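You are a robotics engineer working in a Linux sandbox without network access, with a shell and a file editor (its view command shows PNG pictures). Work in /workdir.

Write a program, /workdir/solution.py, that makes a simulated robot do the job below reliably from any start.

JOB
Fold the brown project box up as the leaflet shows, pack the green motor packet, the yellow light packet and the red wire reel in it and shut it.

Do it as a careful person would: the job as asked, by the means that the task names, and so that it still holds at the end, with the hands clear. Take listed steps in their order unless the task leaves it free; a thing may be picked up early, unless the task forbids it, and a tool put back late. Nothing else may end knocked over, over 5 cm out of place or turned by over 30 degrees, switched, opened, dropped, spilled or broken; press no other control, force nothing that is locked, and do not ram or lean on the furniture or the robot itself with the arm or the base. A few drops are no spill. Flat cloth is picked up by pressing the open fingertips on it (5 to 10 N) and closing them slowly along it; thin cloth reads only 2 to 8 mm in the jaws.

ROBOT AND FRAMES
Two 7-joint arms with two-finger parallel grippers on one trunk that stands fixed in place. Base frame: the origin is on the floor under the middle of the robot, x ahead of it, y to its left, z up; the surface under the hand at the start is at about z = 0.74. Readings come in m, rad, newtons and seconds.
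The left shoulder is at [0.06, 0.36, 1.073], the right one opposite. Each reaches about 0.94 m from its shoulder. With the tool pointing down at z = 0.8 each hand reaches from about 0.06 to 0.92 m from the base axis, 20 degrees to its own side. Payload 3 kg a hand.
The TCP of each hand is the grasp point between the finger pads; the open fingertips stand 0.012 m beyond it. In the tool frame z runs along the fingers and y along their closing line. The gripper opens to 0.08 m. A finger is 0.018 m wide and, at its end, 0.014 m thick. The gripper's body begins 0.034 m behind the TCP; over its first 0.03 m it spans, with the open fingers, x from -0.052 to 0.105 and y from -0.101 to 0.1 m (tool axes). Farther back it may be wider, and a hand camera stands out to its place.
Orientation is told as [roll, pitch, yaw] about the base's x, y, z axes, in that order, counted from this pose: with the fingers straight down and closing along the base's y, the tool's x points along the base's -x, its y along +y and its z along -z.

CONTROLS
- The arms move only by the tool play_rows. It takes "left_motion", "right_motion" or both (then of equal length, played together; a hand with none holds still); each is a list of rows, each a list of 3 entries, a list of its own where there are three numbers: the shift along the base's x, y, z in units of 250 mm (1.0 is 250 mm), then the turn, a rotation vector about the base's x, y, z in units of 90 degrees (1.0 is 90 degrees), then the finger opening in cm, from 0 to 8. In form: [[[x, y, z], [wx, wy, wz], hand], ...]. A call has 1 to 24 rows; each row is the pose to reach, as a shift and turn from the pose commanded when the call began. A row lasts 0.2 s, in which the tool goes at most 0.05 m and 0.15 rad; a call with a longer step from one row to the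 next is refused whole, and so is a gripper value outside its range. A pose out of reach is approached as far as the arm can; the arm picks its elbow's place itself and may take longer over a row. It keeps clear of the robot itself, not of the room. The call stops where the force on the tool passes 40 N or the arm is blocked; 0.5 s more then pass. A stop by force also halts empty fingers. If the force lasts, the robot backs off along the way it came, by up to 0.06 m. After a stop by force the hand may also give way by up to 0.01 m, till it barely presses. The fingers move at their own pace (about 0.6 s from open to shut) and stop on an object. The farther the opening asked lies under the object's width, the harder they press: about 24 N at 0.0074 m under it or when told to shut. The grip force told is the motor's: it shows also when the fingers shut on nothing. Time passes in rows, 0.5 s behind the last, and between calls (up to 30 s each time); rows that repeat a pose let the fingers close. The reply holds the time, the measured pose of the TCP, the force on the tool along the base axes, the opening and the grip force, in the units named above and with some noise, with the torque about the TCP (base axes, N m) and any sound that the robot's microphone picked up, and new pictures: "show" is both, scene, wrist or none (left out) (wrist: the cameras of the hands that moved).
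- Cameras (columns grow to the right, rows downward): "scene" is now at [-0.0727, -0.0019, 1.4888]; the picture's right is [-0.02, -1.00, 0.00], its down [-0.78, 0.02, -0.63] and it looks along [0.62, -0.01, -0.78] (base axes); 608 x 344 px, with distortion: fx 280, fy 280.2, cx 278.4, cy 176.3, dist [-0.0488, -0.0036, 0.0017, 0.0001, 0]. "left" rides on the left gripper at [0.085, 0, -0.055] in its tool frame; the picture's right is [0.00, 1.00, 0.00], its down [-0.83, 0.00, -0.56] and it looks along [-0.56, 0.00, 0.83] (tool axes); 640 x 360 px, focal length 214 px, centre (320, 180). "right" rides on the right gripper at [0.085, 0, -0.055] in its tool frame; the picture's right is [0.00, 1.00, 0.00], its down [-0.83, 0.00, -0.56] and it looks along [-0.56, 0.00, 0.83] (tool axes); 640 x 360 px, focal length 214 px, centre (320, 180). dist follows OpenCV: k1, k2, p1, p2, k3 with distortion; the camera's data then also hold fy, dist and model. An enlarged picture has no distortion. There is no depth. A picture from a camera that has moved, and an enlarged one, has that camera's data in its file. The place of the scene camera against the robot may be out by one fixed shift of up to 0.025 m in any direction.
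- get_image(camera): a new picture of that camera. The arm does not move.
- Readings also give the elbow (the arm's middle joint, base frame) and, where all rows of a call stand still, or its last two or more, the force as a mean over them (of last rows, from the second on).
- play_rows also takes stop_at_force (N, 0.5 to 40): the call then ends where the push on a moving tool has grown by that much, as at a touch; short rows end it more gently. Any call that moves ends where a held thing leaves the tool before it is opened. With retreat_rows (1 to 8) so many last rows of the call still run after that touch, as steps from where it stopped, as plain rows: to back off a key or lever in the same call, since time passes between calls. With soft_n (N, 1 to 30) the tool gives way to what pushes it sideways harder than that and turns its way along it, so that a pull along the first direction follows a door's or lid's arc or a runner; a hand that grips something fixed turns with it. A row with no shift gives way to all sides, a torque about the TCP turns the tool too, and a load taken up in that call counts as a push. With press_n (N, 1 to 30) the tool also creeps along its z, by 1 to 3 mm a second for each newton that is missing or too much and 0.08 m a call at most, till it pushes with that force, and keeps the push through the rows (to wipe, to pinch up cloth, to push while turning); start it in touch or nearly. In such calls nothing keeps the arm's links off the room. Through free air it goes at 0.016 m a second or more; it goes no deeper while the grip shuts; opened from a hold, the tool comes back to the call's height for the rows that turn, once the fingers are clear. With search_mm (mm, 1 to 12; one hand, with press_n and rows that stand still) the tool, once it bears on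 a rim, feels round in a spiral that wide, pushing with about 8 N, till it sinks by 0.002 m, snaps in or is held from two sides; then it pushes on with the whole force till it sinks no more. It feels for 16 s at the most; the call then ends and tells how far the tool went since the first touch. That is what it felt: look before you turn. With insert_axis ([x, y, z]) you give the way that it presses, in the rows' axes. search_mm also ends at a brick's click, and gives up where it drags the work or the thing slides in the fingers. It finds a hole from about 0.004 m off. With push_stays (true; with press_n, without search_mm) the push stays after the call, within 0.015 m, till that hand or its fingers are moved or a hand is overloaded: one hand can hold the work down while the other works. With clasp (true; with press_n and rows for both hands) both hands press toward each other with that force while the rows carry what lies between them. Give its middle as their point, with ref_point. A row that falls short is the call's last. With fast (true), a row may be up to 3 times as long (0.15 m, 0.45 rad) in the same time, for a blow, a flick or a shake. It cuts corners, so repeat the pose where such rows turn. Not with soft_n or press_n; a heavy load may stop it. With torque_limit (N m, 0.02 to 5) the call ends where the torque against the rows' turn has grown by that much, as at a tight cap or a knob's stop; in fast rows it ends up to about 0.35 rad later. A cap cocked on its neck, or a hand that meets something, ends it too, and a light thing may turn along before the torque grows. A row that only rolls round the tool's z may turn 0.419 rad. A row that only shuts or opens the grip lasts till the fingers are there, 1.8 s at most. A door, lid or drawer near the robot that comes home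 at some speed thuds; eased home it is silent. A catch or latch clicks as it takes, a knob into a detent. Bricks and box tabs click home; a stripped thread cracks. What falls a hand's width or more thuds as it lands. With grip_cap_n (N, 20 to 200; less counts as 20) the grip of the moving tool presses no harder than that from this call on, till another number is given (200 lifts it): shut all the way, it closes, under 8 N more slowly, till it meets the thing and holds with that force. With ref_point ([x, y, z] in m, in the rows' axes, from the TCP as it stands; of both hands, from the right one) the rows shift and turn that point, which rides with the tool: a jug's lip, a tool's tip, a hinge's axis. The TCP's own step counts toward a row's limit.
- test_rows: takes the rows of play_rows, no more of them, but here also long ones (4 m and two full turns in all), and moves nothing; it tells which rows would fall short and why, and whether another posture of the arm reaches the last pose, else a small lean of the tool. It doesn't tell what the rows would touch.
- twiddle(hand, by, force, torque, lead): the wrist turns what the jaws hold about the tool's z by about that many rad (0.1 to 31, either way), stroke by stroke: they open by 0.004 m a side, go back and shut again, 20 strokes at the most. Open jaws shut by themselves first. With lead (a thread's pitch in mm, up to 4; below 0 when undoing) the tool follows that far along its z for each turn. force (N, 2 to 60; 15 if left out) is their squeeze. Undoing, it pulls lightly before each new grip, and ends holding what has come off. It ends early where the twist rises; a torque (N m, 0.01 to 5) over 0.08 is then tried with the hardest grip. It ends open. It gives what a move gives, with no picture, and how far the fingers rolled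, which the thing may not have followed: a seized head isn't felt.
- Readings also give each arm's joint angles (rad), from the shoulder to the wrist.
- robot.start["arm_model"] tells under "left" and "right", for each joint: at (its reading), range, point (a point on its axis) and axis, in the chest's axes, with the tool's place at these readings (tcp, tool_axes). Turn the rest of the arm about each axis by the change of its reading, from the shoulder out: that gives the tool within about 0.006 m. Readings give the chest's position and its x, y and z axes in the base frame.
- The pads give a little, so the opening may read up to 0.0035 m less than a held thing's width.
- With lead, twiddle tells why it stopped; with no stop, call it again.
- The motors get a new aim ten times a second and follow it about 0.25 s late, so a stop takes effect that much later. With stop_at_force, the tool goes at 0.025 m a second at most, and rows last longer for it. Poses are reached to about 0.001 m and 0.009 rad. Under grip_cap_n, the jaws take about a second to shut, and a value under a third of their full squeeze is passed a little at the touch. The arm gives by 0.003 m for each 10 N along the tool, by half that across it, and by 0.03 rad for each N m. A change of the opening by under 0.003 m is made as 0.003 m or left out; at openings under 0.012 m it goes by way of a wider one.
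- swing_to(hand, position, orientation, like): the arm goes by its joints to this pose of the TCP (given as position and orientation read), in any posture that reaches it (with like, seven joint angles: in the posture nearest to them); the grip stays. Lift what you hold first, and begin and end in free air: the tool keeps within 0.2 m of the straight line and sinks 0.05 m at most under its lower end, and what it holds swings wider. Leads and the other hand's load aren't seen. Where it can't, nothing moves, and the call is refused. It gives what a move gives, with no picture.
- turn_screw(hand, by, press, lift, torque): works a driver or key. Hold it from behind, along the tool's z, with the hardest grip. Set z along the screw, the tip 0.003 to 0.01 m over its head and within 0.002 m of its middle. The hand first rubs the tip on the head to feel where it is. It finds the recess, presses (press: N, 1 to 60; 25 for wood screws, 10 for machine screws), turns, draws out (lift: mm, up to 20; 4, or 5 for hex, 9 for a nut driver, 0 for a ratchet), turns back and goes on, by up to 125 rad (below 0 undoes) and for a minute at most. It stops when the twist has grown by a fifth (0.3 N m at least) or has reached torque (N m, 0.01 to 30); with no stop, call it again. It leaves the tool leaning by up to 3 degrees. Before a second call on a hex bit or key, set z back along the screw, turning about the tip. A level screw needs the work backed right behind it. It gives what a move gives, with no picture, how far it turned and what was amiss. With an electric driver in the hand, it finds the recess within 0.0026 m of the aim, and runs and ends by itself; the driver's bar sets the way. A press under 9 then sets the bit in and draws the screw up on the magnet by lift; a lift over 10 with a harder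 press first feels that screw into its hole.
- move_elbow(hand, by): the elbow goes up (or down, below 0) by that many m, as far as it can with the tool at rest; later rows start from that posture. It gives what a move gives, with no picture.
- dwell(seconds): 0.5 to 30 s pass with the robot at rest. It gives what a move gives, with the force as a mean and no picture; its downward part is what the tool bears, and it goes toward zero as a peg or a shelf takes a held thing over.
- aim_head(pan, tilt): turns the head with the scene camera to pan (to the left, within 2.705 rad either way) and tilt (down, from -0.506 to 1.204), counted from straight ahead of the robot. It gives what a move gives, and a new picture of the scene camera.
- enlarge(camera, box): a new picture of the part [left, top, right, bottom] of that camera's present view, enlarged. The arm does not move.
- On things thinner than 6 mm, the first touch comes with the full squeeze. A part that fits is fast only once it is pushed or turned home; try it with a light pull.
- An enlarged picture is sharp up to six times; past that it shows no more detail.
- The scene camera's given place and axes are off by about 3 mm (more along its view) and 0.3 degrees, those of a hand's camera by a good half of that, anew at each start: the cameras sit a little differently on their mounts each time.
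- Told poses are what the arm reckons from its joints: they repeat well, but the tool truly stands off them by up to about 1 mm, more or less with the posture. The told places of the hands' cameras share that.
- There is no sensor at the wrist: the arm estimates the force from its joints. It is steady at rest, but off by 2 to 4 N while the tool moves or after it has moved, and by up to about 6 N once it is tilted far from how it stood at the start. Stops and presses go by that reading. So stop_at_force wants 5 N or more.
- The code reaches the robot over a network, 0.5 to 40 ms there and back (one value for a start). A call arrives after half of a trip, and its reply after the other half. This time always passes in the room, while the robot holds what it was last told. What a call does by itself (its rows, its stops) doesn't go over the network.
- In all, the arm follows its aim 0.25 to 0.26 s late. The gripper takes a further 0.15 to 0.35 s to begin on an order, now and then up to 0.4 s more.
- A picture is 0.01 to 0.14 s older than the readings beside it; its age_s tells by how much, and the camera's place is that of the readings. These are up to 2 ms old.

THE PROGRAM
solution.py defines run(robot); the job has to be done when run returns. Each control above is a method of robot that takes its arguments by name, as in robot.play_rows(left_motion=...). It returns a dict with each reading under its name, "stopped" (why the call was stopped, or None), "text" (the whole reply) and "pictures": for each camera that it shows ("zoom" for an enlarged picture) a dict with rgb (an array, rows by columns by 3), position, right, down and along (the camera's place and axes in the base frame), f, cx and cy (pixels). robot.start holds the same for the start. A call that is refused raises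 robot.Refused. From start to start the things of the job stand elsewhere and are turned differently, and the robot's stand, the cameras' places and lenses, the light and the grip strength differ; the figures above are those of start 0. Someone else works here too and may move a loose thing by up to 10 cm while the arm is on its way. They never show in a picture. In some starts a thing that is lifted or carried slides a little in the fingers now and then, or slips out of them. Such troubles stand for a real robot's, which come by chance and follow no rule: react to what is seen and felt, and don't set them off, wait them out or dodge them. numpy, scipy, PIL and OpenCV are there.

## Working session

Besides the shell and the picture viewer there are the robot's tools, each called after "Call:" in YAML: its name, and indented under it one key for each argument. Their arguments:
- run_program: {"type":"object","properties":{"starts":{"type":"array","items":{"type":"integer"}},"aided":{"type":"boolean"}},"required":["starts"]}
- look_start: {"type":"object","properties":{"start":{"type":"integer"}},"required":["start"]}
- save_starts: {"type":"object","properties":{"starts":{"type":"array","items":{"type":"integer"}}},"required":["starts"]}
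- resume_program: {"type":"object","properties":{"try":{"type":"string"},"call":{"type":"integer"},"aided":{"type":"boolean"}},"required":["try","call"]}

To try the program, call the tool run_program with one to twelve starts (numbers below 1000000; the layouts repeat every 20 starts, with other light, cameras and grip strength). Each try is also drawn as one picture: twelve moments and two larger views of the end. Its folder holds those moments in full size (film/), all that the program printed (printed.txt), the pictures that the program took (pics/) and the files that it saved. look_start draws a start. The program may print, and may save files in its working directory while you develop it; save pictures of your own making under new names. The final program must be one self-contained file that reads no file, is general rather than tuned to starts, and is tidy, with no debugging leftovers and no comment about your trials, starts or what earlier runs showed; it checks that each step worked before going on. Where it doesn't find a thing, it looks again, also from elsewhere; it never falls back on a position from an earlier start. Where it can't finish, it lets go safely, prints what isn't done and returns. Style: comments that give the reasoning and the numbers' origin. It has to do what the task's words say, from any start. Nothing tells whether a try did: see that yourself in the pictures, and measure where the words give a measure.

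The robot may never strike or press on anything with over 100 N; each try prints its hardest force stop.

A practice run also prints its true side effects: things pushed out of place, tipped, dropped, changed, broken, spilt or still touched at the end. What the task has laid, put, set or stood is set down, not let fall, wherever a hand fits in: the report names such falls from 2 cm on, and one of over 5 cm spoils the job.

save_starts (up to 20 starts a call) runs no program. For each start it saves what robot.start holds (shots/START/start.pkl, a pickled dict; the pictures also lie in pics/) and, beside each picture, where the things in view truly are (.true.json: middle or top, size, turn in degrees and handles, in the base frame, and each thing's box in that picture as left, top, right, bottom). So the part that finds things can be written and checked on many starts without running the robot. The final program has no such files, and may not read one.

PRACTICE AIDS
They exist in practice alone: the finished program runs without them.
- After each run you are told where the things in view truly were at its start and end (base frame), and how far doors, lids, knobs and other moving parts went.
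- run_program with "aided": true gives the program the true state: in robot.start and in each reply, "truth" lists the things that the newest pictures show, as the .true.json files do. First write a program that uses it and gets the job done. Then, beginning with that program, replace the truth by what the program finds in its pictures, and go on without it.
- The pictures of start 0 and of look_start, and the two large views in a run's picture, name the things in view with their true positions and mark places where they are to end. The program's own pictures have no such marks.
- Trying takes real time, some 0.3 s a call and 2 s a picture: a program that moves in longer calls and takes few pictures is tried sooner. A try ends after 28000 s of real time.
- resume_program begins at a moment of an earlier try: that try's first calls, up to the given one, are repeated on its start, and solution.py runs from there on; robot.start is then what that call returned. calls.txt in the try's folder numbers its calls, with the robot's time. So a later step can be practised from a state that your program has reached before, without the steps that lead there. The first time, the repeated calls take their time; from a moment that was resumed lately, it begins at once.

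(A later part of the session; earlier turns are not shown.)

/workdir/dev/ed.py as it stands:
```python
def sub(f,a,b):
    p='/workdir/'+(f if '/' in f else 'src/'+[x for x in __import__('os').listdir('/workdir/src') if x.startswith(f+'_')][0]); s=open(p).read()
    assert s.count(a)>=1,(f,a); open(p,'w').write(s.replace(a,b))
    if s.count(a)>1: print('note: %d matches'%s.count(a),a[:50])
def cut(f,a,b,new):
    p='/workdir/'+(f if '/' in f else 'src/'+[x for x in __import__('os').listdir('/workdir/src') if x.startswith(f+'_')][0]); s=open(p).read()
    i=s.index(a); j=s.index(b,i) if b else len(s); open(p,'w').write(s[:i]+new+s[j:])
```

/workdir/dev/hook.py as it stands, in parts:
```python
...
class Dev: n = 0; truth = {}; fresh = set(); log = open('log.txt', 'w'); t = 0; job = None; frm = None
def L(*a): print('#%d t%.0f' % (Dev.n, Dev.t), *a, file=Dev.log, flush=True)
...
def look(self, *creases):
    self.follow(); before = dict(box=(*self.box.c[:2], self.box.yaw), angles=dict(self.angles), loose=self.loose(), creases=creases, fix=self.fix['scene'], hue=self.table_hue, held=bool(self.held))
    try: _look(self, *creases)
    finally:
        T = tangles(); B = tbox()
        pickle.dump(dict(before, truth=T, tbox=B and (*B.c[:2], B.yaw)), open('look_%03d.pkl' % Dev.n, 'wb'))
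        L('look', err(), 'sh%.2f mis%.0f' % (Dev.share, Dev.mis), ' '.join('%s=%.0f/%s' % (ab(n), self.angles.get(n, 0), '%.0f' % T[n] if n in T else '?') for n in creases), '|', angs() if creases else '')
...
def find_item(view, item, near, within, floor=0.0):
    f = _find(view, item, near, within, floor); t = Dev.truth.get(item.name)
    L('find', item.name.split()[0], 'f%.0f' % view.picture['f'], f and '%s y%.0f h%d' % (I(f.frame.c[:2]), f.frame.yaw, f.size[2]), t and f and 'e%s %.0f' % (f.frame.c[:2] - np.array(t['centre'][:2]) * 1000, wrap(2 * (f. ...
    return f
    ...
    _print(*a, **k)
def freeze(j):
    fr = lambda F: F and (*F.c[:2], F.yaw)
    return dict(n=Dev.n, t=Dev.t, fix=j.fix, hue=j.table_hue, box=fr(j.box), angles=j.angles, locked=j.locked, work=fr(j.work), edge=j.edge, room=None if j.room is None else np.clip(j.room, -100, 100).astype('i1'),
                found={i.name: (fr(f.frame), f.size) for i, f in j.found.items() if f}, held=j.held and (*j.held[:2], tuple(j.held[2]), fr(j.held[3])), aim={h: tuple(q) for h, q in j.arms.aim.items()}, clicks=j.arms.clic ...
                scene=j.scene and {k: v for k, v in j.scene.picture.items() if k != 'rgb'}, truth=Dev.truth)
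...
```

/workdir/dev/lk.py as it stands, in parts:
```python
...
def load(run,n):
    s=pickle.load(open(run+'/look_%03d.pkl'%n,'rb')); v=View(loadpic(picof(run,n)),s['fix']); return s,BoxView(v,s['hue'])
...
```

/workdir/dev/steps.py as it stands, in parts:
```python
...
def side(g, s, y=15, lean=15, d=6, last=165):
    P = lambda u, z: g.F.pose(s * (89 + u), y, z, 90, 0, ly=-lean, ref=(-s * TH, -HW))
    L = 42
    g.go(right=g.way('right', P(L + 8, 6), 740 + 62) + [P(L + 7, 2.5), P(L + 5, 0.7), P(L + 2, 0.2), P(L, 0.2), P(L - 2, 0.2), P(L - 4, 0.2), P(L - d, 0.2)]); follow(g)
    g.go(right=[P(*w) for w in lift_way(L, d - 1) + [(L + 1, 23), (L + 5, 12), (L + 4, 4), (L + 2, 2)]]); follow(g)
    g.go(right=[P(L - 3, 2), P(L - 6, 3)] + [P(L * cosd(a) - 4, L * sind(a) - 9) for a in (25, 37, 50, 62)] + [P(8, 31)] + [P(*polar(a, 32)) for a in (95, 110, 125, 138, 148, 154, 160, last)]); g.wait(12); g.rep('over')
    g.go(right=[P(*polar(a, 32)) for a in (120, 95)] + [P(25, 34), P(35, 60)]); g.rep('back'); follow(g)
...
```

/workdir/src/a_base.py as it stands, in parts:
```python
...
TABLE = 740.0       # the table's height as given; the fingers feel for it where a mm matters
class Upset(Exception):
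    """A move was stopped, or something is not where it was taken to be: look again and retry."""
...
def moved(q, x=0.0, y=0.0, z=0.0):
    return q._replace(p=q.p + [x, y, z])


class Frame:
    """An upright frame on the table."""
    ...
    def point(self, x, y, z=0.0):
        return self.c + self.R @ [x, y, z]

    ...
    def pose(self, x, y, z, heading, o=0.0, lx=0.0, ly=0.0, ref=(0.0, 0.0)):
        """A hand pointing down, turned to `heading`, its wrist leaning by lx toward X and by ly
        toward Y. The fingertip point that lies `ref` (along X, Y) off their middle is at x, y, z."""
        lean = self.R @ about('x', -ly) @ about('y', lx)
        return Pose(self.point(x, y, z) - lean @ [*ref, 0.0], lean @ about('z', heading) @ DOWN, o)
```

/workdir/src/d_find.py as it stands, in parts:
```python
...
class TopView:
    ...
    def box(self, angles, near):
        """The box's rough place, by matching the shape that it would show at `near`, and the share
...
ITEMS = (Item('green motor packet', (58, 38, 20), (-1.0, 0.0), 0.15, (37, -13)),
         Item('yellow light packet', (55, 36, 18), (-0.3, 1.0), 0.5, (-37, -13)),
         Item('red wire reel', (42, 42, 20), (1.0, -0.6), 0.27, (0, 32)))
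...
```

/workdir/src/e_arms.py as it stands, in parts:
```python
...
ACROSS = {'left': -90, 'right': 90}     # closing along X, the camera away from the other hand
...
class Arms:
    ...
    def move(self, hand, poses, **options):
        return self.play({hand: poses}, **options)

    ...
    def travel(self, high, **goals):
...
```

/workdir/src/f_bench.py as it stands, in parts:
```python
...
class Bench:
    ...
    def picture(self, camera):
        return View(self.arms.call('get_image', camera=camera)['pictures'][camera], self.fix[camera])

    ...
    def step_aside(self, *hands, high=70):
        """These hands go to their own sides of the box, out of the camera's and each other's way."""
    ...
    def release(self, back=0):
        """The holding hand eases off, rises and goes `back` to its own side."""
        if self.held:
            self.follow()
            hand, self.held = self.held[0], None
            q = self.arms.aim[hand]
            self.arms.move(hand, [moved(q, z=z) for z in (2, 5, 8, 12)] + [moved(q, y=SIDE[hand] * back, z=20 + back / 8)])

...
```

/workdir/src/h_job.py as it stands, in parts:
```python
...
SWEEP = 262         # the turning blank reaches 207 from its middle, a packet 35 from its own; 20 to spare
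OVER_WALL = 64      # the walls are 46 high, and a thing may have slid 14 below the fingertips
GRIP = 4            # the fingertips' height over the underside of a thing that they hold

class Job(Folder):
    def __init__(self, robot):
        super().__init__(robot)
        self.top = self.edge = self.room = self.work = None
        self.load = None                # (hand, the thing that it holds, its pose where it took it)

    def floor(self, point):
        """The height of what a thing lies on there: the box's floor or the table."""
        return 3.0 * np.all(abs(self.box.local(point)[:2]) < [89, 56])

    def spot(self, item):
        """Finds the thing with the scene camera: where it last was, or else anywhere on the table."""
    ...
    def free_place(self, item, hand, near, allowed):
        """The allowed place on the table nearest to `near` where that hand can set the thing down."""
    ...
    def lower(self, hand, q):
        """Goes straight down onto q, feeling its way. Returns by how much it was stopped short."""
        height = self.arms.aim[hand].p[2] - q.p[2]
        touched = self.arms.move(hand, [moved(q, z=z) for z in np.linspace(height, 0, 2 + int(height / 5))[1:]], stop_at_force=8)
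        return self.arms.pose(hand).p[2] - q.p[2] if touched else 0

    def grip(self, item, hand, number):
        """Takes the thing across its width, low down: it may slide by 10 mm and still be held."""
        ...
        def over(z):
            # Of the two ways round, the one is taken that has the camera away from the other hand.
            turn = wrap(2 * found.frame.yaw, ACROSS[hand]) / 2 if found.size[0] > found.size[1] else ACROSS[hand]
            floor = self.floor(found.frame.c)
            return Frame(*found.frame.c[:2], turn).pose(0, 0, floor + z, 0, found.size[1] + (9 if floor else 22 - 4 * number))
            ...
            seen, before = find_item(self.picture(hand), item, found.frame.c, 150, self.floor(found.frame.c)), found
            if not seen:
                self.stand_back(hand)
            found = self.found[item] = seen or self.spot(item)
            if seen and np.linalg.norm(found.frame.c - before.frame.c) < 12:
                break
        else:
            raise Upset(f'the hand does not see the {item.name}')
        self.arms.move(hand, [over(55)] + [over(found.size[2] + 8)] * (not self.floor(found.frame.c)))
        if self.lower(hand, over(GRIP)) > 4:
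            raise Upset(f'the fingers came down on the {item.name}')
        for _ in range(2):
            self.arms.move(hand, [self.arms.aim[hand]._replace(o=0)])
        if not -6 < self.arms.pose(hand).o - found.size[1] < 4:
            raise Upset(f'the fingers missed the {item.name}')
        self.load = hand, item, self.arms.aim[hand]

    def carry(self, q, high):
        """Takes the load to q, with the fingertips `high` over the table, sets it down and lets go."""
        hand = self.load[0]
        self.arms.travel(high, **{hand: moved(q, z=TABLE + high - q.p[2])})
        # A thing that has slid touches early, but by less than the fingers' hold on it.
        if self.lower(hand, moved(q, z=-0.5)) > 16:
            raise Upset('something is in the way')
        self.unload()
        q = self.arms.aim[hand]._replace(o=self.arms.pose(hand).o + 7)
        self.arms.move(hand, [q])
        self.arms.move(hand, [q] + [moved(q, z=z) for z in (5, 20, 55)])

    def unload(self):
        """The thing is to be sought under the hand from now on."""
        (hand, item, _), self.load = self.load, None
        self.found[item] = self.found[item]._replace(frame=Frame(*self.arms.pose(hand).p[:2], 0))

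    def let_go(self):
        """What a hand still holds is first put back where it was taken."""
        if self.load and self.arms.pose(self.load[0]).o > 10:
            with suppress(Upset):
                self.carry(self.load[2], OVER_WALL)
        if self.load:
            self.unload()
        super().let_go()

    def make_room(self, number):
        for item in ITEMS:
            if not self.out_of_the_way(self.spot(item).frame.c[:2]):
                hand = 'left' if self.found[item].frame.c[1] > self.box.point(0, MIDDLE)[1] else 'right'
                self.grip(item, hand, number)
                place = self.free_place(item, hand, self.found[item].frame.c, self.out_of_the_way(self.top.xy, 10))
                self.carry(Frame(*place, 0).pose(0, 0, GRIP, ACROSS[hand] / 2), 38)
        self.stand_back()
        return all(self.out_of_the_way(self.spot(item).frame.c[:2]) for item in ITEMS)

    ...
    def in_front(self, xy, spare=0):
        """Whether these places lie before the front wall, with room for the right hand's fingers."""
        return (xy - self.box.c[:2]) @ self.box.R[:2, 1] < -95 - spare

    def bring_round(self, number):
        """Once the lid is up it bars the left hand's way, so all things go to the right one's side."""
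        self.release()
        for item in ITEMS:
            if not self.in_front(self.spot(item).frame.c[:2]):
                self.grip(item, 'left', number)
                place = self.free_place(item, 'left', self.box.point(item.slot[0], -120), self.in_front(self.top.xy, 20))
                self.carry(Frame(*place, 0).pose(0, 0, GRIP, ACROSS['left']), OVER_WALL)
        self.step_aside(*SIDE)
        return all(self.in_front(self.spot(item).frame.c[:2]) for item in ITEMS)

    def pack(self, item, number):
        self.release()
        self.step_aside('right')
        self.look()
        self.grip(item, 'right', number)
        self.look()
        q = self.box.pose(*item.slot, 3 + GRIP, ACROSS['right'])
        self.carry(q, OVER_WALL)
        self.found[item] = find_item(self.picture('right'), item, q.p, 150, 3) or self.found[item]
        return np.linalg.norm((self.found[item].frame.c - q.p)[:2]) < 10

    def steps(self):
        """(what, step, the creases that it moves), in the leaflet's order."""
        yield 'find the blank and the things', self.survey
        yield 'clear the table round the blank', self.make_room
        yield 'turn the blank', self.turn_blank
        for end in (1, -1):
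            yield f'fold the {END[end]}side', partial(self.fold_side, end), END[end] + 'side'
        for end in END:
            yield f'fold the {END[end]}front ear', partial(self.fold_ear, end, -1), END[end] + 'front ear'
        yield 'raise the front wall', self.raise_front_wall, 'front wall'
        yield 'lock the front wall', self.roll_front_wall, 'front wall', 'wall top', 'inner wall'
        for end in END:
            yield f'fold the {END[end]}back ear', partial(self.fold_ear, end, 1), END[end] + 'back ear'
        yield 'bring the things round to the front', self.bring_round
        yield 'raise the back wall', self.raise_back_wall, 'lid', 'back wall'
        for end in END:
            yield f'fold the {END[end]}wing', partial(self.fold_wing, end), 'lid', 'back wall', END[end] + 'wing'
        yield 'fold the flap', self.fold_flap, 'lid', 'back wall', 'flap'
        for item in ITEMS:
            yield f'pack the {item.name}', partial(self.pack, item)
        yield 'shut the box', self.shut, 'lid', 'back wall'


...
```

Call:
resume_program:
  try: "070_start19"
  call: 296
  aided: true

```text
start 19: the program ran to its end; ended at 634 s after 23 calls; force stops 0; side effects: hk motor was dropped, not set down; green motor packet was let fall 6 cm into its place; picture: runs/072_start19/film.png
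truly, at the start (base frame, m): brown project box middle [0.478, 0.084, 0.741], turned 110.0 degrees; green motor packet middle [0.38, 0.276, 0.75], turned 41.0 degrees; brown project box inside top [0.476, 0.083, 0.743], turned 110.0 degrees; yellow light packet middle [0.567, 0.345, 0.749], turned -97.0 degrees; red wire reel middle [0.452, -0.148, 0.75], turned 160.0 degrees; brown project box left side middle [0.515, -0.02, 0.741], turned to 0.0 degrees (shut 90.0, open 0.0); brown project box left back ear middle [0.442, -0.046, 0.741], turned to 0.0 degrees (shut 90.0, open 0.0); brown project box left front ear middle [0.59, 0.007, 0.741], turned to -0.0 degrees (shut 90.0, open 0.0); brown project box left lid wing middle [0.366, -0.062, 0.741], turned to 0.0 degrees (shut 90.0, open 0.0); brown project box back wall middle [0.404, 0.058, 0.741], turned to -0.0 degrees (shut 90.0, open 0.0); brown project box front wall middle [0.551, 0.11, 0.741], turned to -0.0 degrees (shut 90.0, open 0.0); brown project box lid middle [0.335, 0.033, 0.741], turned to -0.0 degrees (shut 90.0, open 0.0); brown project box wall top middle [0.575, 0.119, 0.741], turned to -0.0 degrees (shut 90.0, open 0.0); brown project box inner wall middle [0.598, 0.127, 0.741], turned to -0.0 degrees (shut 90.0, open 0.0); brown project box lid flap middle [0.27, 0.01, 0.741], turned to 0.0 degrees (shut 90.0, open 0.0); box leaflet middle [0.781, 0.015, 0.873], turned -104.0 degrees
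truly, at the end (base frame, m): brown project box middle [0.449, -0.141, 0.741], turned 3.0 degrees; green motor packet middle [0.487, -0.151, 0.753], turned -87.0 degrees; brown project box inside top [0.449, -0.139, 0.743], turned 3.0 degrees; yellow light packet middle [0.567, 0.345, 0.749], turned -97.0 degrees; red wire reel middle [0.517, -0.356, 0.75], turned 115.0 degrees; brown project box wall top middle [0.452, -0.194, 0.784], turned to 94.2 degrees (shut 90.0, open 0.0); brown project box inner wall middle [0.452, -0.191, 0.763], turned to 84.8 degrees (shut 90.0, open 0.0); brown project box right side middle [0.537, -0.136, 0.763], turned to 91.5 degrees (shut 90.0, open 0.0); brown project box front wall middle [0.452, -0.198, 0.763], turned to 89.4 degrees (shut 90.0, open 0.0); brown project box right back ear middle [0.51, -0.084, 0.762], turned to 89.8 degrees (shut 90.0, open 0.0); brown project box back wall middle [0.445, -0.069, 0.757], turned to 44.9 degrees (shut 90.0, open 0.0); brown project box right lid wing middle [0.527, -0.037, 0.827], turned to 93.2 degrees (shut 90.0, open 0.0); brown project box lid middle [0.443, -0.029, 0.817], turned to 15.9 degrees (shut 90.0, open 0.0); brown project box left back ear middle [0.382, -0.091, 0.762], turned to 89.8 degrees (shut 90.0, open 0.0); brown project box left side middle [0.361, -0.146, 0.763], turned to 91.6 degrees (shut 90.0, open 0.0); brown project box lid flap middle [0.442, -0.011, 0.877], turned to 55.6 degrees (shut 90.0, open 0.0)
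truly, parts that move: brown project box left side turns from 90 (shut) to 0 (open) degrees: 0 at the start, 0 to 91.7 on the way, 91.6 at the end; brown project box left back ear turns from 90 (shut) to 0 (open) degrees: 0 at the start, 0 to 90 on the way, 89.8 at the end; brown project box left front ear turns from 90 (shut) to 0 (open) degrees: -0 at the start, -0 to -0 on the way, -0 at the end; brown project box left lid wing turns from 90 (shut) to 0 (open) degrees: 0 at the start, -0.1 to 155 on the way, 91.3 at the end; brown project box back wall turns from 90 (shut) to 0 (open) degrees: -0 at the start, -0 to 67.2 on the way, 44.9 at the end; brown project box front wall turns from 90 (shut) to 0 (open) degrees: -0 at the start, -0 to 90.6 on the way, 89.4 at the end; brown project box lid turns from 90 (shut) to 0 (open) degrees: -0 at the start, -0 to 21.8 on the way, 15.9 at the end; brown project box wall top turns from 90 (shut) to 0 (open) degrees: -0 at the start, -0 to 94.2 on the way, 94.2 at the end
```

```bash
cd /workdir; W=260 dev/lg 072 19 '.' | sed 's/WT94.*//' | head -60
```

```text
#297 t606     l 29,-12,79 o37 F1,-1,0 r -29,-245,99 o80 F0,2,1 
#298 t608 MOVED green motor packet [0.475, -0.149, 0.823] [0.475, -0.149, 0.753]
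#298 t608     l 29,-13,110 o49 F0,-1,-2 r -29,-245,99 o80 F0,2,1 
#299 t609     l 29,-12,110 o49 F0,-1,-2 r -29,-244,110 o80 F-1,0,1 
#300 t614     l 31,539,230 o80 F-1,-1,-2 r -10,-258,230 o80 F0,0,2 
#303 t614 look box 446,-141 y3.0 e[0.2 0.3] -0.0 sh0.95 mis0  | 
#303 t614 == pack the green motor packet l[-53,-29,49,153,28,51,-117] e47,239,1376 r[-124,40,118,151,-42,58,-64] e24,-543,1341
#304 t616     l 31,540,231 o80 F-1,-2,-1 r -29,-244,100 o80 F2,2,0 
#305 t616 look box 446,-141 y3.0 e[0.1 0.3] -0.0 sh0.94 mis0  | 
#306 t616 find green f1087 476,-149 y93 h20 e[ 0.7 -0.4] -0 z13 t0
#307 t618     l 32,540,231 o80 F0,-2,-1 r -29,-244,100 o80 F2,2,0 
#308 t621     l 31,540,231 o80 F0,-1,-1 r 29,-9,65 o47 F0,0,0 
#309 t621 find green f214 476,-150 y94 h20 e[ 0.7 -0.7] 1 z13 t0
#310 t622     l 32,539,231 o80 F0,-1,-1 r 30,-10,58 o47 F1,1,3 
#311 t624     l 32,540,231 o80 F0,-1,-1 r 30,-10,8 o47 F-1,1,1 
#312 t626     l 29,540,231 o80 F0,-1,-1 r 27,-10,8 o37 F-1,1,1 
#313 t626     l 29,540,231 o80 F0,-1,-1 r 27,-10,8 o37 F-1,1,1 
#314 t626 look box 449,-140 y2.9 e[-0.4  0.6] -0.1 sh0.79 mis237  | 
#315 t628     l 29,540,231 o80 F0,0,-1 r 37,-12,64 o37 F1,1,1 
#316 t631     l 28,540,231 o80 F0,0,-1 r 37,-12,8 o37 F0,2,4 
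#317 t633     l 29,540,231 o80 F0,0,-1 r 37,-12,7 o44 F0,2,2 
#318 t634     l 29,540,230 o80 F0,0,0 r 37,-13,62 o44 F2,-1,0 
#319 t634 find green f214 487,-144 y93 h20 e[0.  7.5] 0 z13 t0
#319 t634 END box 449,-140 y2.9 e[-0.4  0.6] -0.1 
```

```bash
cd /workdir; cat > /tmp/e.py <<'EOF'
exec(open('/workdir/dev/ed.py').read())
cut('h','OVER_WALL = 64','class Job','''# The fingertips' heights. A thing may slip out, and must then fall by less than 50 mm.
GRIP = 4            # over the underside of a thing that they hold
LOW = 38            # for carrying over the other things, which are 20 high, even if it slides by 14
OVER_WALL = 53      # for carrying over the walls, which are 45.5 high


''')
cut('h','''        self.arms.move(hand, [over(55)]''','    def unload','''        self.arms.move(hand, [over(55)] + [over(found.size[2] + 8)] * (not self.floor(found.frame.c)))
        if self.lower(hand, over(GRIP)) > 4:
            raise Upset(f'the fingers came down on the {item.name}')
        for _ in range(2):
            self.arms.move(hand, [self.arms.aim[hand]._replace(o=0)])
        if not -6 < self.arms.pose(hand).o - found.size[1] < 4:
            raise Upset(f'the fingers missed the {item.name}')
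        self.load = hand, item, self.arms.aim[hand]

    def seat(self):
        """Where the load shows in the hand's camera, in mm; a slide down shifts that by as much."""
        hand, item, _ = self.load
        q = self.arms.pose(hand)
        seen = find_item(self.picture(hand), item, q.p, 60, q.p[2] - TABLE - GRIP)
        return (seen.frame.c - q.p)[:2] @ q.R[:2, :2] if seen else np.full(2, 60)

    def lift_over_wall(self, x, y):
        """Raises the load over this place by the box, and sees that it has not slid, or it would catch."""
        hand, _, q = self.load
        seat = self.seat()
        self.arms.travel(LOW, **{hand: moved(q, z=OVER_WALL - GRIP - 3) if self.floor(q.p)
                                 else self.box.pose(x, y, OVER_WALL, ACROSS[hand])})
        if np.linalg.norm(self.seat() - seat) > 4:
            raise Upset('the thing has slid in the fingers')

    def set_down(self, q, high):
        """Takes the load to q, with the fingertips `high` over the table, lets go of it there and rises."""
        hand = self.load[0]
        self.arms.travel(high, **{hand: moved(q, z=TABLE + high - q.p[2])})
        # A thing that has slid touches early, but by less than the fingers' hold on it.
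        if self.lower(hand, moved(q, z=-0.5)) > 16:
            raise Upset('something is in the way')
        self.unload()
        q = self.arms.aim[hand]._replace(o=self.arms.pose(hand).o + 7)
        self.arms.move(hand, [q])
        self.arms.move(hand, [q] + [moved(q, z=z) for z in (5, 20, 55)])

''')
sub('h',"self.carry(self.load[2], OVER_WALL)","self.set_down(self.load[2], OVER_WALL)")
sub('h',"self.carry(Frame(*place, 0).pose(0, 0, GRIP, ACROSS[hand] / 2), 38)","self.set_down(Frame(*place, 0).pose(0, 0, GRIP, ACROSS[hand] / 2), LOW)")
cut('h','    def bring_round','    def steps','''    def bring_round(self, number):
        """Once the lid is up it bars the left hand's way, so all things go to the right one's side."""
        self.release()
        for item in ITEMS:
            if not self.in_front(self.spot(item).frame.c[:2]):
                self.grip(item, 'left', number)
                place = self.free_place(item, 'left', self.box.point(item.slot[0], -120), self.in_front(self.top.xy, 20))
                self.lift_over_wall(item.slot[0], 100)
                self.set_down(Frame(*place, 0).pose(0, 0, GRIP, ACROSS['left']), OVER_WALL)
                self.step_aside('left')
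        self.step_aside('right')
        self.look()
        return all(self.in_front(self.spot(item).frame.c[:2]) for item in ITEMS)

    def packed(self, item, slack):
        """Whether the thing lies flat in its slot."""
        self.step_aside('right')
        self.look()
        frame, size = self.spot(item)
        return size == item.size and np.linalg.norm(frame.c - self.box.point(*item.slot)) < slack

    def pack(self, item, number):
        self.release()
        if not self.packed(item, 7 + 3 * number):
            self.grip(item, 'right', number)
            self.lift_over_wall(item.slot[0], -100)
            self.look()
            self.set_down(self.box.pose(*item.slot, 3 + GRIP, ACROSS['right']), OVER_WALL)
            return self.packed(item, 7 + 3 * number)
        return True

    def check_packing(self, number):
        return all(self.floor(self.spot(item).frame.c) or self.pack(item, number) for item in ITEMS)

''')
sub('h',"""        yield 'shut the box'""","""        yield 'see that all is packed', self.check_packing
        yield 'shut the box'""")
sub('dev/hook.py','def freeze(j):','''_seat = Job.seat
def seat(self):
    s = _seat(self); t = Dev.truth.get(self.load[1].name); L('seat', s, t and 'hang %.1f' % (self.arms.pose(self.load[0]).p[2] - 1000 * t['foot_top_z'][0])); return s
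Job.seat = seat
def freeze(j):''')
EOF
python3 /tmp/e.py; ls runs/065_start19/state* runs/06[2-4]*/state*raise_the_back* runs/06[2-4]*/state*back_ear* 2>/dev/null; dev/build v=0
```

```text
runs/062_start14/state_138_fold_the_near_back_ear.b64
runs/062_start14/state_149_fold_the_far_back_ear.b64
runs/062_start19/state_146_fold_the_near_back_ear.b64
runs/062_start19/state_157_fold_the_far_back_ear.b64
runs/062_start5/state_127_fold_the_near_back_ear.b64
runs/062_start5/state_138_fold_the_far_back_ear.b64
runs/062_start7/state_140_fold_the_near_back_ear.b64
runs/062_start7/state_151_fold_the_far_back_ear.b64
runs/062_start9/state_166_fold_the_near_back_ear.b64
runs/062_start9/state_177_fold_the_far_back_ear.b64
runs/065_start19/state_000_find_the_blank_and_the_things.b64
runs/065_start19/state_021_clear_the_table_round_the_blank.b64
runs/065_start19/state_052_turn_the_blank.b64
runs/065_start19/state_082_fold_the_far_side.b64
runs/065_start19/state_094_fold_the_near_side.b64
runs/065_start19/state_109_fold_the_near_front_ear.b64
runs/065_start19/state_122_fold_the_far_front_ear.b64
runs/065_start19/state_135_raise_the_front_wall.b64
runs/065_start19/state_151_lock_the_front_wall.b64
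runs/065_start19/state_165_fold_the_near_back_ear.b64
runs/065_start19/state_182_fold_the_far_back_ear.b64
runs/065_start19/state_195_raise_the_back_wall.b64
runs/065_start19/state_205_fold_the_near_wing.b64
1514 lines
```

```bash
cd /workdir; python3 -m pyflakes solution.py 2>&1 | head; grep -n "\.hand\b\|self\.pick\|self\.put\|parking_place\|self\.carry\|self\.shift" src/*.py
```

```text
python3.13: No module named pyflakes
```

Call:
run_program:
  starts: [0,5,7,18,10,15]
  aided: true

```text
start 0: the program ran to its end; ended at 621 s after 310 calls; force stops 0; side effects: none; picture: runs/073_start0/film.png
truly, at the start (base frame, m): brown project box middle [0.541, 0.001, 0.741], turned -74.0 degrees; green motor packet middle [0.624, 0.235, 0.75], turned -130.0 degrees; brown project box inside top [0.542, 0.002, 0.743], turned -74.0 degrees; yellow light packet middle [0.434, 0.17, 0.749], turned 28.0 degrees; red wire reel middle [0.583, -0.242, 0.75], turned 102.0 degrees; brown project box right back ear middle [0.646, -0.083, 0.741], turned to 0.0 degrees (shut 90.0, open 0.0); brown project box right side middle [0.571, -0.105, 0.741], turned to 0.0 degrees (shut 90.0, open 0.0); deck spacer middle [0.586, 0.52, 0.766], turned 90.0 degrees; brass thumb nut middle [0.526, 0.52, 0.754], turned 90.0 degrees; brown project box right lid wing middle [0.716, -0.052, 0.741], turned to 0.0 degrees (shut 90.0, open 0.0); brown project box left back ear middle [0.585, 0.129, 0.741], turned to 0.0 degrees (shut 90.0, open 0.0); brown project box right front ear middle [0.494, -0.127, 0.741], turned to -0.0 degrees (shut 90.0, open 0.0); rover battery middle [0.466, 0.527, 0.755], turned -90.0 degrees; brown project box left lid wing middle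 [0.661, 0.14, 0.741], turned to 0.0 degrees (shut 90.0, open 0.0); brown project box left side middle [0.51, 0.108, 0.741], turned to 0.0 degrees (shut 90.0, open 0.0); deck spacer middle [0.586, 0.57, 0.766], turned 90.0 degrees
truly, at the end (base frame, m): brown project box middle [0.521, -0.02, 0.741], turned 23.0 degrees; green motor packet middle [0.581, -0.16, 0.75], turned -90.0 degrees; brown project box inside top [0.521, -0.019, 0.743], turned 23.0 degrees; yellow light packet middle [0.488, -0.164, 0.749], turned -90.0 degrees; red wire reel middle [0.58, -0.264, 0.75], turned 57.0 degrees; rover battery middle [0.466, 0.527, 0.755], turned -90.0 degrees; brass thumb nut middle [0.526, 0.52, 0.754], turned 90.0 degrees; deck spacer middle [0.586, 0.52, 0.766], turned 90.0 degrees; brass thumb nut middle [0.526, 0.57, 0.754], turned 90.0 degrees; rover battery middle [0.466, 0.595, 0.755], turned -90.0 degrees; brown project box lid flap middle [0.463, 0.117, 0.875], turned to 1.1 degrees (shut 90.0, open 0.0); rover parts board middle [0.521, 0.595, 0.752], turned -90.0 degrees; brown project box right lid wing middle [0.566, 0.112, 0.825], turned to 57.1 degrees (shut 90.0, open 0.0); brown project box lid middle [0.477, 0.085, 0.816], turned to 15.1 degrees (shut 90.0, open 0.0); brown project box left front ear middle [0.486, -0.094, 0.762], turned to 89.6 degrees (shut 90.0, open 0.0); brown project box left lid wing middle [0.404, 0.041, 0.826], turned to 91.5 degrees (shut 90.0, open 0.0)
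truly, parts that move: brown project box right back ear turns from 90 (shut) to 0 (open) degrees: 0 at the start, -27.8 to 155.9 on the way, 90.1 at the end; brown project box right side turns from 90 (shut) to 0 (open) degrees: 0 at the start, 0 to 148.2 on the way, 90.2 at the end; brown project box right lid wing turns from 90 (shut) to 0 (open) degrees: 0 at the start, -0.4 to 101.3 on the way, 57.1 at the end; brown project box left back ear turns from 90 (shut) to 0 (open) degrees: 0 at the start, -50.1 to 154.7 on the way, 89.8 at the end; brown project box right front ear turns from 90 (shut) to 0 (open) degrees: -0 at the start, -27.8 to 157.1 on the way, 89.5 at the end; brown project box left lid wing turns from 90 (shut) to 0 (open) degrees: 0 at the start, 0 to 154.1 on the way, 91.5 at the end; brown project box left side turns from 90 (shut) to 0 (open) degrees: 0 at the start, -0.5 to 154.1 on the way, 91.6 at the end; brown project box left front ear turns from 90 (shut) to 0 (open) degrees: -0 at the start, -49.7 to 154.8 on the way, 89.6 at the end
While trying to bring the things round to the front: the thing has slid in the fingers.
Not yet able to fold the near wing.
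Not yet able to fold the far wing.
While trying to fold the far wing: the left hand fell short of its aim.
While trying to fold the far wing: the left hand fell short of its aim.
While trying to fold the far wing: the box is not where it was.
Not done: fold the far wing; fold the flap; pack the green motor packet; pack the yellow light packet; pack the red wire reel; see that all is packed; shut the box.

start 5: the program ran to its end; ended at 806 s after 464 calls; force stops 2, the hardest at 40 N; side effects: none; picture: runs/073_start5/film.png
truly, at the start (base frame, m): brown project box middle [0.471, -0.004, 0.741], turned 55.0 degrees; green motor packet middle [0.495, 0.273, 0.75], turned 129.0 degrees; brown project box inside top [0.469, -0.003, 0.743], turned 55.0 degrees; yellow light packet middle [0.59, 0.26, 0.749], turned 142.0 degrees; red wire reel middle [0.337, -0.161, 0.75], turned -162.0 degrees; brown project box inner wall middle [0.575, -0.078, 0.741], turned to -0.0 degrees (shut 90.0, open 0.0); brown project box wall top middle [0.555, -0.064, 0.741], turned to -0.0 degrees (shut 90.0, open 0.0); brown project box front wall middle [0.534, -0.05, 0.741], turned to -0.0 degrees (shut 90.0, open 0.0); brown project box left front ear middle [0.472, -0.141, 0.741], turned to -0.0 degrees (shut 90.0, open 0.0); brown project box right front ear middle [0.6, 0.039, 0.741], turned to -0.0 degrees (shut 90.0, open 0.0); box leaflet middle [0.815, 0.159, 0.873], turned -87.0 degrees; brown project box left side middle [0.407, -0.095, 0.741], turned to 0.0 degrees (shut 90.0, open 0.0); brown project box right back ear middle [0.471, 0.131, 0.741], turned to 0.0 degrees (shut 90.0, open 0.0); brown project box right side middle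 [0.535, 0.086, 0.741], turned to 0.0 degrees (shut 90.0, open 0.0); brown project box right lid wing middle [0.403, 0.166, 0.741], turned to 0.0 degrees (shut 90.0, open 0.0); deck spacer middle [0.486, 0.62, 0.766], turned 90.0 degrees
truly, at the end (base frame, m): brown project box middle [0.466, -0.074, 0.741], turned 6.0 degrees; green motor packet middle [0.504, -0.079, 0.753], turned 96.0 degrees; brown project box inside top [0.466, -0.072, 0.743], turned 6.0 degrees; yellow light packet middle [0.43, -0.086, 0.752], turned 95.0 degrees; red wire reel middle [0.462, -0.044, 0.753], turned 161.0 degrees; deck spacer middle [0.486, 0.62, 0.766], turned 90.0 degrees; brass thumb nut middle [0.426, 0.62, 0.754], turned 90.0 degrees; rover battery middle [0.366, 0.627, 0.755], turned -90.0 degrees; brown project box wall top middle [0.472, -0.127, 0.784], turned to 95.0 degrees (shut 90.0, open 0.0); brown project box left front ear middle [0.411, -0.133, 0.763], turned to 89.6 degrees (shut 90.0, open 0.0); brown project box front wall middle [0.472, -0.13, 0.763], turned to 89.4 degrees (shut 90.0, open 0.0); deck spacer middle [0.486, 0.67, 0.766], turned 90.0 degrees; brown project box inner wall middle [0.472, -0.123, 0.763], turned to 84.1 degrees (shut 90.0, open 0.0); brass thumb nut middle [0.426, 0.67, 0.754], turned 90.0 degrees; rover parts board middle [0.421, 0.695, 0.752], turned -90.0 degrees; brown project box lid flap middle [0.461, -0.021, 0.886], turned to 51.2 degrees (shut 90.0, open 0.0)
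truly, parts that move: brown project box inner wall turns from 90 (shut) to 0 (open) degrees: -0 at the start, -0.2 to 107.2 on the way, 84.1 at the end; brown project box wall top turns from 90 (shut) to 0 (open) degrees: -0 at the start, -0.5 to 97.9 on the way, 95 at the end; brown project box front wall turns from 90 (shut) to 0 (open) degrees: -0 at the start, -0.3 to 90.9 on the way, 89.4 at the end; brown project box left front ear turns from 90 (shut) to 0 (open) degrees: -0 at the start, -44.5 to 156.2 on the way, 89.6 at the end; brown project box right front ear turns from 90 (shut) to 0 (open) degrees: -0 at the start, -32.8 to 156.1 on the way, 89.6 at the end; brown project box left side turns from 90 (shut) to 0 (open) degrees: 0 at the start, -0.3 to 152.7 on the way, 90.5 at the end; brown project box right back ear turns from 90 (shut) to 0 (open) degrees: 0 at the start, -33.4 to 155 on the way, 89.6 at the end; brown project box right side turns from 90 (shut) to 0 (open) degrees: 0 at the start, -0.1 to 149.7 on the way, 91.5 at the end
While trying to turn the blank: stopped in row 7 (right hand): the force on the tool passed its limit at 40 N (the readings are from after the stop); the commanded pose is now the measured one.
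While trying to raise the front wall: stopped in row 4 (left hand): the force on the tool passed its limit at 40 N (the readings are from after the stop); the commanded pose is now the measured one.
While trying to shut the box: the box is not where it was.
While trying to shut the box: the box is not to be seen.
While trying to shut the box: the box is not to be seen.
While trying to shut the box: the box is not to be seen.
Not done: shut the box.

start 7: the program ran to its end; ended at 615 s after 294 calls; force stops 0; side effects: none; picture: runs/073_start7/film.png
truly, at the start (base frame, m): brown project box middle [0.42, 0.014, 0.741], turned -104.0 degrees; green motor packet middle [0.549, 0.368, 0.75], turned -177.0 degrees; brown project box inside top [0.422, 0.013, 0.743], turned -104.0 degrees; yellow light packet middle [0.502, 0.241, 0.749], turned 142.0 degrees; red wire reel middle [0.34, -0.208, 0.75], turned -74.0 degrees; brown project box right lid wing middle [0.545, -0.121, 0.741], turned to 0.0 degrees (shut 90.0, open 0.0); brown project box lid flap middle [0.633, -0.041, 0.741], turned to 0.0 degrees (shut 90.0, open 0.0); brown project box right back ear middle [0.468, -0.113, 0.741], turned to 0.0 degrees (shut 90.0, open 0.0); brown project box lid middle [0.567, -0.024, 0.741], turned to -0.0 degrees (shut 90.0, open 0.0); deck spacer middle [0.486, 0.57, 0.766], turned 90.0 degrees; brown project box left side middle [0.448, 0.121, 0.741], turned to 0.0 degrees (shut 90.0, open 0.0); brown project box back wall middle [0.496, -0.006, 0.741], turned to -0.0 degrees (shut 90.0, open 0.0); brown project box left back ear middle [0.523, 0.101, 0.741], turned to 0.0 degrees (shut 90.0, open 0.0); brown project box right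 side middle [0.393, -0.094, 0.741], turned to 0.0 degrees (shut 90.0, open 0.0); brass thumb nut middle [0.426, 0.57, 0.754], turned 90.0 degrees; brown project box left front ear middle [0.37, 0.141, 0.741], turned to -0.0 degrees (shut 90.0, open 0.0)
truly, at the end (base frame, m): brown project box middle [0.478, -0.045, 0.741], turned 9.0 degrees; green motor packet middle [0.539, -0.156, 0.75], turned 90.0 degrees; brown project box inside top [0.478, -0.043, 0.743], turned 9.0 degrees; yellow light packet middle [0.448, -0.156, 0.749], turned 90.0 degrees; red wire reel middle [0.419, -0.269, 0.75], turned -119.0 degrees; deck spacer middle [0.486, 0.57, 0.766], turned 90.0 degrees; brass thumb nut middle [0.426, 0.57, 0.754], turned 90.0 degrees; rover battery middle [0.366, 0.577, 0.755], turned -90.0 degrees; deck spacer middle [0.486, 0.62, 0.766], turned 90.0 degrees; brass thumb nut middle [0.426, 0.62, 0.754], turned 90.0 degrees; brown project box lid flap middle [0.456, 0.091, 0.872], turned to 57.5 degrees (shut 90.0, open 0.0); rover parts board middle [0.421, 0.645, 0.752], turned -90.0 degrees; rover battery middle [0.366, 0.645, 0.755], turned -90.0 degrees; brown project box wall top middle [0.487, -0.098, 0.784], turned to 94.1 degrees (shut 90.0, open 0.0); brown project box left front ear middle [0.426, -0.108, 0.762], turned to 89.6 degrees (shut 90.0, open 0.0); brown project box lid middle [0.459, 0.071, 0.813], turned to 15.9 degrees (shut 90.0, open 0.0)
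truly, parts that move: brown project box right lid wing turns from 90 (shut) to 0 (open) degrees: 0 at the start, -0.6 to 101.3 on the way, 58.2 at the end; brown project box lid flap turns from 90 (shut) to 0 (open) degrees: 0 at the start, 0 to 98.4 on the way, 57.5 at the end; brown project box right back ear turns from 90 (shut) to 0 (open) degrees: 0 at the start, -30.9 to 154.9 on the way, 89.5 at the end; brown project box lid turns from 90 (shut) to 0 (open) degrees: -0 at the start, -0 to 33.4 on the way, 15.9 at the end; brown project box left side turns from 90 (shut) to 0 (open) degrees: 0 at the start, -0.1 to 152.7 on the way, 91.5 at the end; brown project box back wall turns from 90 (shut) to 0 (open) degrees: -0 at the start, -0.3 to 90.6 on the way, 41 at the end; brown project box left back ear turns from 90 (shut) to 0 (open) degrees: 0 at the start, -45.2 to 156.3 on the way, 90.3 at the end; brown project box right side turns from 90 (shut) to 0 (open) degrees: 0 at the start, -0.1 to 149 on the way, 91.5 at the end
Not yet able to fold the far wing.
While trying to pack the green motor packet: the box is not where it was.
While trying to pack the green motor packet: the box is not where it was.
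While trying to pack the green motor packet: the box is not where it was.
While trying to pack the green motor packet: the box is not where it was.
Not done: pack the green motor packet; pack the yellow light packet; pack the red wire reel; see that all is packed; shut the box.

start 18: the program ran to its end; ended at 741 s after 391 calls; force stops 0; side effects: none; picture: runs/073_start18/film.png
truly, at the start (base frame, m): brown project box middle [0.492, -0.184, 0.741], turned -65.0 degrees; green motor packet middle [0.589, 0.127, 0.75], turned 34.0 degrees; brown project box inside top [0.493, -0.183, 0.743], turned -65.0 degrees; yellow light packet middle [0.428, 0.066, 0.749], turned 24.0 degrees; red wire reel middle [0.591, -0.351, 0.75], turned 23.0 degrees; brown project box left lid wing middle [0.588, -0.028, 0.741], turned to 0.0 degrees (shut 90.0, open 0.0); brown project box left back ear middle [0.515, -0.051, 0.741], turned to 0.0 degrees (shut 90.0, open 0.0); brown project box left side middle [0.445, -0.083, 0.741], turned to 0.0 degrees (shut 90.0, open 0.0); brown project box right front ear middle [0.466, -0.318, 0.741], turned to -0.0 degrees (shut 90.0, open 0.0); brown project box right side middle [0.539, -0.284, 0.741], turned to 0.0 degrees (shut 90.0, open 0.0); brown project box right back ear middle [0.609, -0.251, 0.741], turned to 0.0 degrees (shut 90.0, open 0.0); brown project box lid middle [0.629, -0.119, 0.741], turned to -0.0 degrees (shut 90.0, open 0.0); brown project box lid flap middle [0.691, -0.09, 0.741], turned to 0.0 degrees (shut 90.0, open 0.0); brown project box back wall middle [0.562, -0.15, 0.741], turned to -0.0 degrees (shut 90.0, open 0.0); deck spacer middle [0.536, 0.42, 0.766], turned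 90.0 degrees; brown project box left front ear middle [0.372, -0.118, 0.741], turned to -0.0 degrees (shut 90.0, open 0.0)
truly, at the end (base frame, m): brown project box middle [0.502, -0.072, 0.741], turned 2.0 degrees; yellow light packet middle [0.465, -0.082, 0.752], turned -89.0 degrees; brass thumb nut middle [0.476, 0.42, 0.754], turned 90.0 degrees; rover battery middle [0.416, 0.427, 0.755], turned -90.0 degrees; deck spacer middle [0.536, 0.42, 0.766], turned 90.0 degrees; brass thumb nut middle [0.476, 0.47, 0.754], turned 90.0 degrees; deck spacer middle [0.536, 0.47, 0.766], turned 90.0 degrees; rover battery middle [0.416, 0.495, 0.755], turned -90.0 degrees; rover parts board middle [0.471, 0.495, 0.752], turned -90.0 degrees; rover deck middle [0.656, 0.506, 0.763], turned 0.0 degrees; deck rest middle [0.656, 0.505, 0.748], turned -90.0 degrees; brown project box wall top middle [0.504, -0.125, 0.784], turned to 94.9 degrees (shut 90.0, open 0.0); brown project box left front ear middle [0.443, -0.127, 0.762], turned to 89.6 degrees (shut 90.0, open 0.0); brown project box front wall middle [0.504, -0.128, 0.763], turned to 89.4 degrees (shut 90.0, open 0.0); brown project box inner wall middle [0.504, -0.121, 0.763], turned to 84.2 degrees (shut 90.0, open 0.0); brown project box lid flap middle [0.504, -0.117, 0.767], turned to 86.3 degrees (shut 90.0, open 0.0)
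truly, parts that move: brown project box left lid wing turns from 90 (shut) to 0 (open) degrees: 0 at the start, 0 to 156.1 on the way, 92.3 at the end; brown project box left back ear turns from 90 (shut) to 0 (open) degrees: 0 at the start, -48.1 to 155.6 on the way, 89.4 at the end; brown project box left side turns from 90 (shut) to 0 (open) degrees: 0 at the start, -0.3 to 153.5 on the way, 91.5 at the end; brown project box right front ear turns from 90 (shut) to 0 (open) degrees: -0 at the start, -30.6 to 158.9 on the way, 89.6 at the end; brown project box right side turns from 90 (shut) to 0 (open) degrees: 0 at the start, -0.3 to 149.1 on the way, 90.6 at the end; brown project box right back ear turns from 90 (shut) to 0 (open) degrees: 0 at the start, -31.2 to 157.2 on the way, 89.3 at the end; brown project box lid turns from 90 (shut) to 0 (open) degrees: -0 at the start, -0 to 93.1 on the way, 93.1 at the end; brown project box lid flap turns from 90 (shut) to 0 (open) degrees: 0 at the start, 0 to 126.4 on the way, 86.3 at the end

start 10: the program ran to its end; ended at 779 s after 423 calls; force stops 2, the hardest at 40 N; side effects: none; picture: runs/073_start10/film.png
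truly, at the start (base frame, m): brown project box middle [0.451, -0.045, 0.741], turned 61.0 degrees; green motor packet middle [0.404, 0.215, 0.75], turned 106.0 degrees; brown project box inside top [0.449, -0.044, 0.743], turned 61.0 degrees; yellow light packet middle [0.536, 0.212, 0.749], turned -65.0 degrees; red wire reel middle [0.496, -0.288, 0.75], turned -26.0 degrees; box leaflet middle [0.784, -0.189, 0.873], turned -100.0 degrees; brown project box right front ear middle [0.575, 0.013, 0.741], turned to -0.0 degrees (shut 90.0, open 0.0); brown project box inner wall middle [0.563, -0.106, 0.741], turned to -0.0 degrees (shut 90.0, open 0.0); brown project box right side middle [0.504, 0.052, 0.741], turned to 0.0 degrees (shut 90.0, open 0.0); brown project box wall top middle [0.541, -0.094, 0.741], turned to -0.0 degrees (shut 90.0, open 0.0); brown project box left front ear middle [0.468, -0.18, 0.741], turned to -0.0 degrees (shut 90.0, open 0.0); brown project box right back ear middle [0.436, 0.09, 0.741], turned to 0.0 degrees (shut 90.0, open 0.0); brown project box front wall middle [0.52, -0.082, 0.741], turned to -0.0 degrees (shut 90.0, open 0.0); deck spacer middle [0.486, 0.47, 0.766], turned 90.0 degrees; brown project box left side middle [0.398, -0.141, 0.741], turned to 0.0 degrees (shut 90.0, open 0.0); brown project box right lid wing middle [0.365, 0.117, 0.741], turned to 0.0 degrees (shut 90.0, open 0.0)
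truly, at the end (base frame, m): brown project box middle [0.448, -0.066, 0.741], turned 3.0 degrees; yellow light packet middle [0.412, -0.078, 0.752], turned -87.0 degrees; deck spacer middle [0.486, 0.47, 0.766], turned 90.0 degrees; brass thumb nut middle [0.426, 0.47, 0.754], turned 90.0 degrees; deck spacer middle [0.486, 0.52, 0.766], turned 90.0 degrees; rover battery middle [0.366, 0.477, 0.755], turned -90.0 degrees; brass thumb nut middle [0.426, 0.52, 0.754], turned 90.0 degrees; rover parts board middle [0.421, 0.545, 0.752], turned -90.0 degrees; rover battery middle [0.366, 0.545, 0.755], turned -90.0 degrees; rover deck middle [0.606, 0.556, 0.763], turned 0.0 degrees; deck rest middle [0.606, 0.555, 0.748], turned -90.0 degrees; brown project box wall top middle [0.451, -0.12, 0.784], turned to 94.9 degrees (shut 90.0, open 0.0); brown project box front wall middle [0.451, -0.123, 0.763], turned to 89.4 degrees (shut 90.0, open 0.0); brown project box left front ear middle [0.389, -0.123, 0.763], turned to 89.5 degrees (shut 90.0, open 0.0); brown project box inner wall middle [0.451, -0.116, 0.763], turned to 84.1 degrees (shut 90.0, open 0.0); brown project box lid flap middle [0.451, -0.111, 0.767], turned to 86.3 degrees (shut 90.0, open 0.0)
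truly, parts that move: brown project box right front ear turns from 90 (shut) to 0 (open) degrees: -0 at the start, -28.6 to 155.7 on the way, 89.5 at the end; brown project box inner wall turns from 90 (shut) to 0 (open) degrees: -0 at the start, -0.4 to 107.9 on the way, 84.1 at the end; brown project box right side turns from 90 (shut) to 0 (open) degrees: 0 at the start, 0 to 148.6 on the way, 90.2 at the end; brown project box wall top turns from 90 (shut) to 0 (open) degrees: -0 at the start, -0.7 to 98.1 on the way, 94.9 at the end; brown project box left front ear turns from 90 (shut) to 0 (open) degrees: -0 at the start, -41.5 to 155.8 on the way, 89.5 at the end; brown project box right back ear turns from 90 (shut) to 0 (open) degrees: 0 at the start, -29.3 to 155.1 on the way, 89.3 at the end; brown project box front wall turns from 90 (shut) to 0 (open) degrees: -0 at the start, -0.2 to 90.9 on the way, 89.4 at the end; brown project box left side turns from 90 (shut) to 0 (open) degrees: 0 at the start, -0.3 to 151.9 on the way, 90.2 at the end
While trying to turn the blank: stopped in row 5 (left hand): the force on the tool passed its limit at 40 N (the readings are from after the stop); the commanded pose is now the measured one.
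While trying to turn the blank: stopped in row 6 (right hand): the force on the tool passed its limit at 40 N (the readings are from after the stop); the commanded pose is now the measured one.

start 15: the program ran to its end; ended at 253 s after 147 calls; force stops 4, the hardest at 40 N; side effects: none; picture: runs/073_start15/film.png
truly, at the start (base frame, m): brown project box middle [0.458, 0.009, 0.741], turned -110.0 degrees; green motor packet middle [0.381, 0.21, 0.75], turned -85.0 degrees; brown project box inside top [0.46, 0.008, 0.743], turned -110.0 degrees; yellow light packet middle [0.577, 0.191, 0.749], turned 176.0 degrees; red wire reel middle [0.366, -0.164, 0.75], turned -106.0 degrees; brown project box right back ear middle [0.493, -0.122, 0.741], turned to 0.0 degrees (shut 90.0, open 0.0); brown project box right lid wing middle [0.568, -0.138, 0.741], turned to 0.0 degrees (shut 90.0, open 0.0); brown project box right side middle [0.42, -0.095, 0.741], turned to 0.0 degrees (shut 90.0, open 0.0); deck spacer middle [0.486, 0.52, 0.766], turned 90.0 degrees; brown project box back wall middle [0.531, -0.018, 0.741], turned to -0.0 degrees (shut 90.0, open 0.0); brown project box lid middle [0.6, -0.043, 0.741], turned to -0.0 degrees (shut 90.0, open 0.0); brown project box left front ear middle [0.421, 0.14, 0.741], turned to -0.0 degrees (shut 90.0, open 0.0); brown project box left side middle [0.496, 0.113, 0.741], turned to 0.0 degrees (shut 90.0, open 0.0); brass thumb nut middle [0.426, 0.52, 0.754], turned 90.0 degrees; brown project box right front ear middle [0.345, -0.068, 0.741], turned to -0.0 degrees (shut 90.0, open 0.0); brown project box lid flap middle [0.664, -0.067, 0.741], turned to 0.0 degrees (shut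 90.0, open 0.0)
truly, at the end (base frame, m): brown project box middle [0.472, -0.04, 0.742], turned -13.0 degrees; green motor packet middle [0.419, 0.265, 0.75], turned -45.0 degrees; brown project box inside top [0.472, -0.039, 0.743], turned -13.0 degrees; yellow light packet middle [0.607, 0.246, 0.749], turned 135.0 degrees; red wire reel middle [0.427, -0.313, 0.75], turned -151.0 degrees; deck spacer middle [0.486, 0.52, 0.766], turned 90.0 degrees; brass thumb nut middle [0.426, 0.52, 0.754], turned 90.0 degrees; rover battery middle [0.366, 0.527, 0.755], turned -90.0 degrees; deck spacer middle [0.486, 0.57, 0.766], turned 90.0 degrees; brass thumb nut middle [0.426, 0.57, 0.754], turned 90.0 degrees; rover parts board middle [0.421, 0.595, 0.752], turned -90.0 degrees; rover battery middle [0.366, 0.595, 0.755], turned -90.0 degrees; brown project box inner wall middle [0.443, -0.165, 0.742], turned to 0.0 degrees (shut 90.0, open 0.0); brown project box lid flap middle [0.521, 0.174, 0.742], turned to 0.6 degrees (shut 90.0, open 0.0); rover deck middle [0.606, 0.606, 0.763], turned 0.0 degrees; brown project box wall top middle [0.449, -0.141, 0.741], turned to 0.0 degrees (shut 90.0, open 0.0)
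truly, parts that move: brown project box right back ear turns from 90 (shut) to 0 (open) degrees: 0 at the start, -28 to 0.7 on the way, -11.5 at the end; brown project box right lid wing turns from 90 (shut) to 0 (open) degrees: 0 at the start, 0 to 0.6 on the way, 0.6 at the end; brown project box right side turns from 90 (shut) to 0 (open) degrees: 0 at the start, -0.1 to 148.3 on the way, 87.9 at the end; brown project box back wall turns from 90 (shut) to 0 (open) degrees: -0 at the start, -0.1 to 0.1 on the way, -0 at the end; brown project box lid turns from 90 (shut) to 0 (open) degrees: -0 at the start, -0 to 0.6 on the way, 0 at the end; brown project box left front ear turns from 90 (shut) to 0 (open) degrees: -0 at the start, -53.7 to 94.3 on the way, 94.3 at the end; brown project box left side turns from 90 (shut) to 0 (open) degrees: 0 at the start, -0.1 to 155.3 on the way, 94.4 at the end; brown project box right front ear turns from 90 (shut) to 0 (open) degrees: -0 at the start, -27.8 to -0 on the way, -11.5 at the end
While trying to fold the near front ear: stopped in row 11 (left hand): the force on the tool passed its limit at 40 N (the readings are from after the stop); the commanded pose is now the measured one.
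While trying to fold the near front ear: stopped in row 11 (left hand): the force on the tool passed its limit at 40 N (the readings are from after the stop); the commanded pose is now the measured one.
While trying to fold the near front ear: stopped in row 11 (left hand): the force on the tool passed its limit at 40 N (the readings are from after the stop); the commanded pose is now the measured one.
While trying to fold the near front ear: stopped in row 11 (left hand): the force on the tool passed its limit at 40 N (the readings are from after the stop); the commanded pose is now the measured one.
Not done: fold the near front ear; fold the far front ear; raise the front wall; lock the front wall; fold the near back ear; fold the far back ear; bring the things round to the front; raise the back wall; fold the near wing; fold the far wing; fold the flap; pack the green motor packet; pack the yellow light packet; pack the red wire reel; see that all is packed; shut the box.
```

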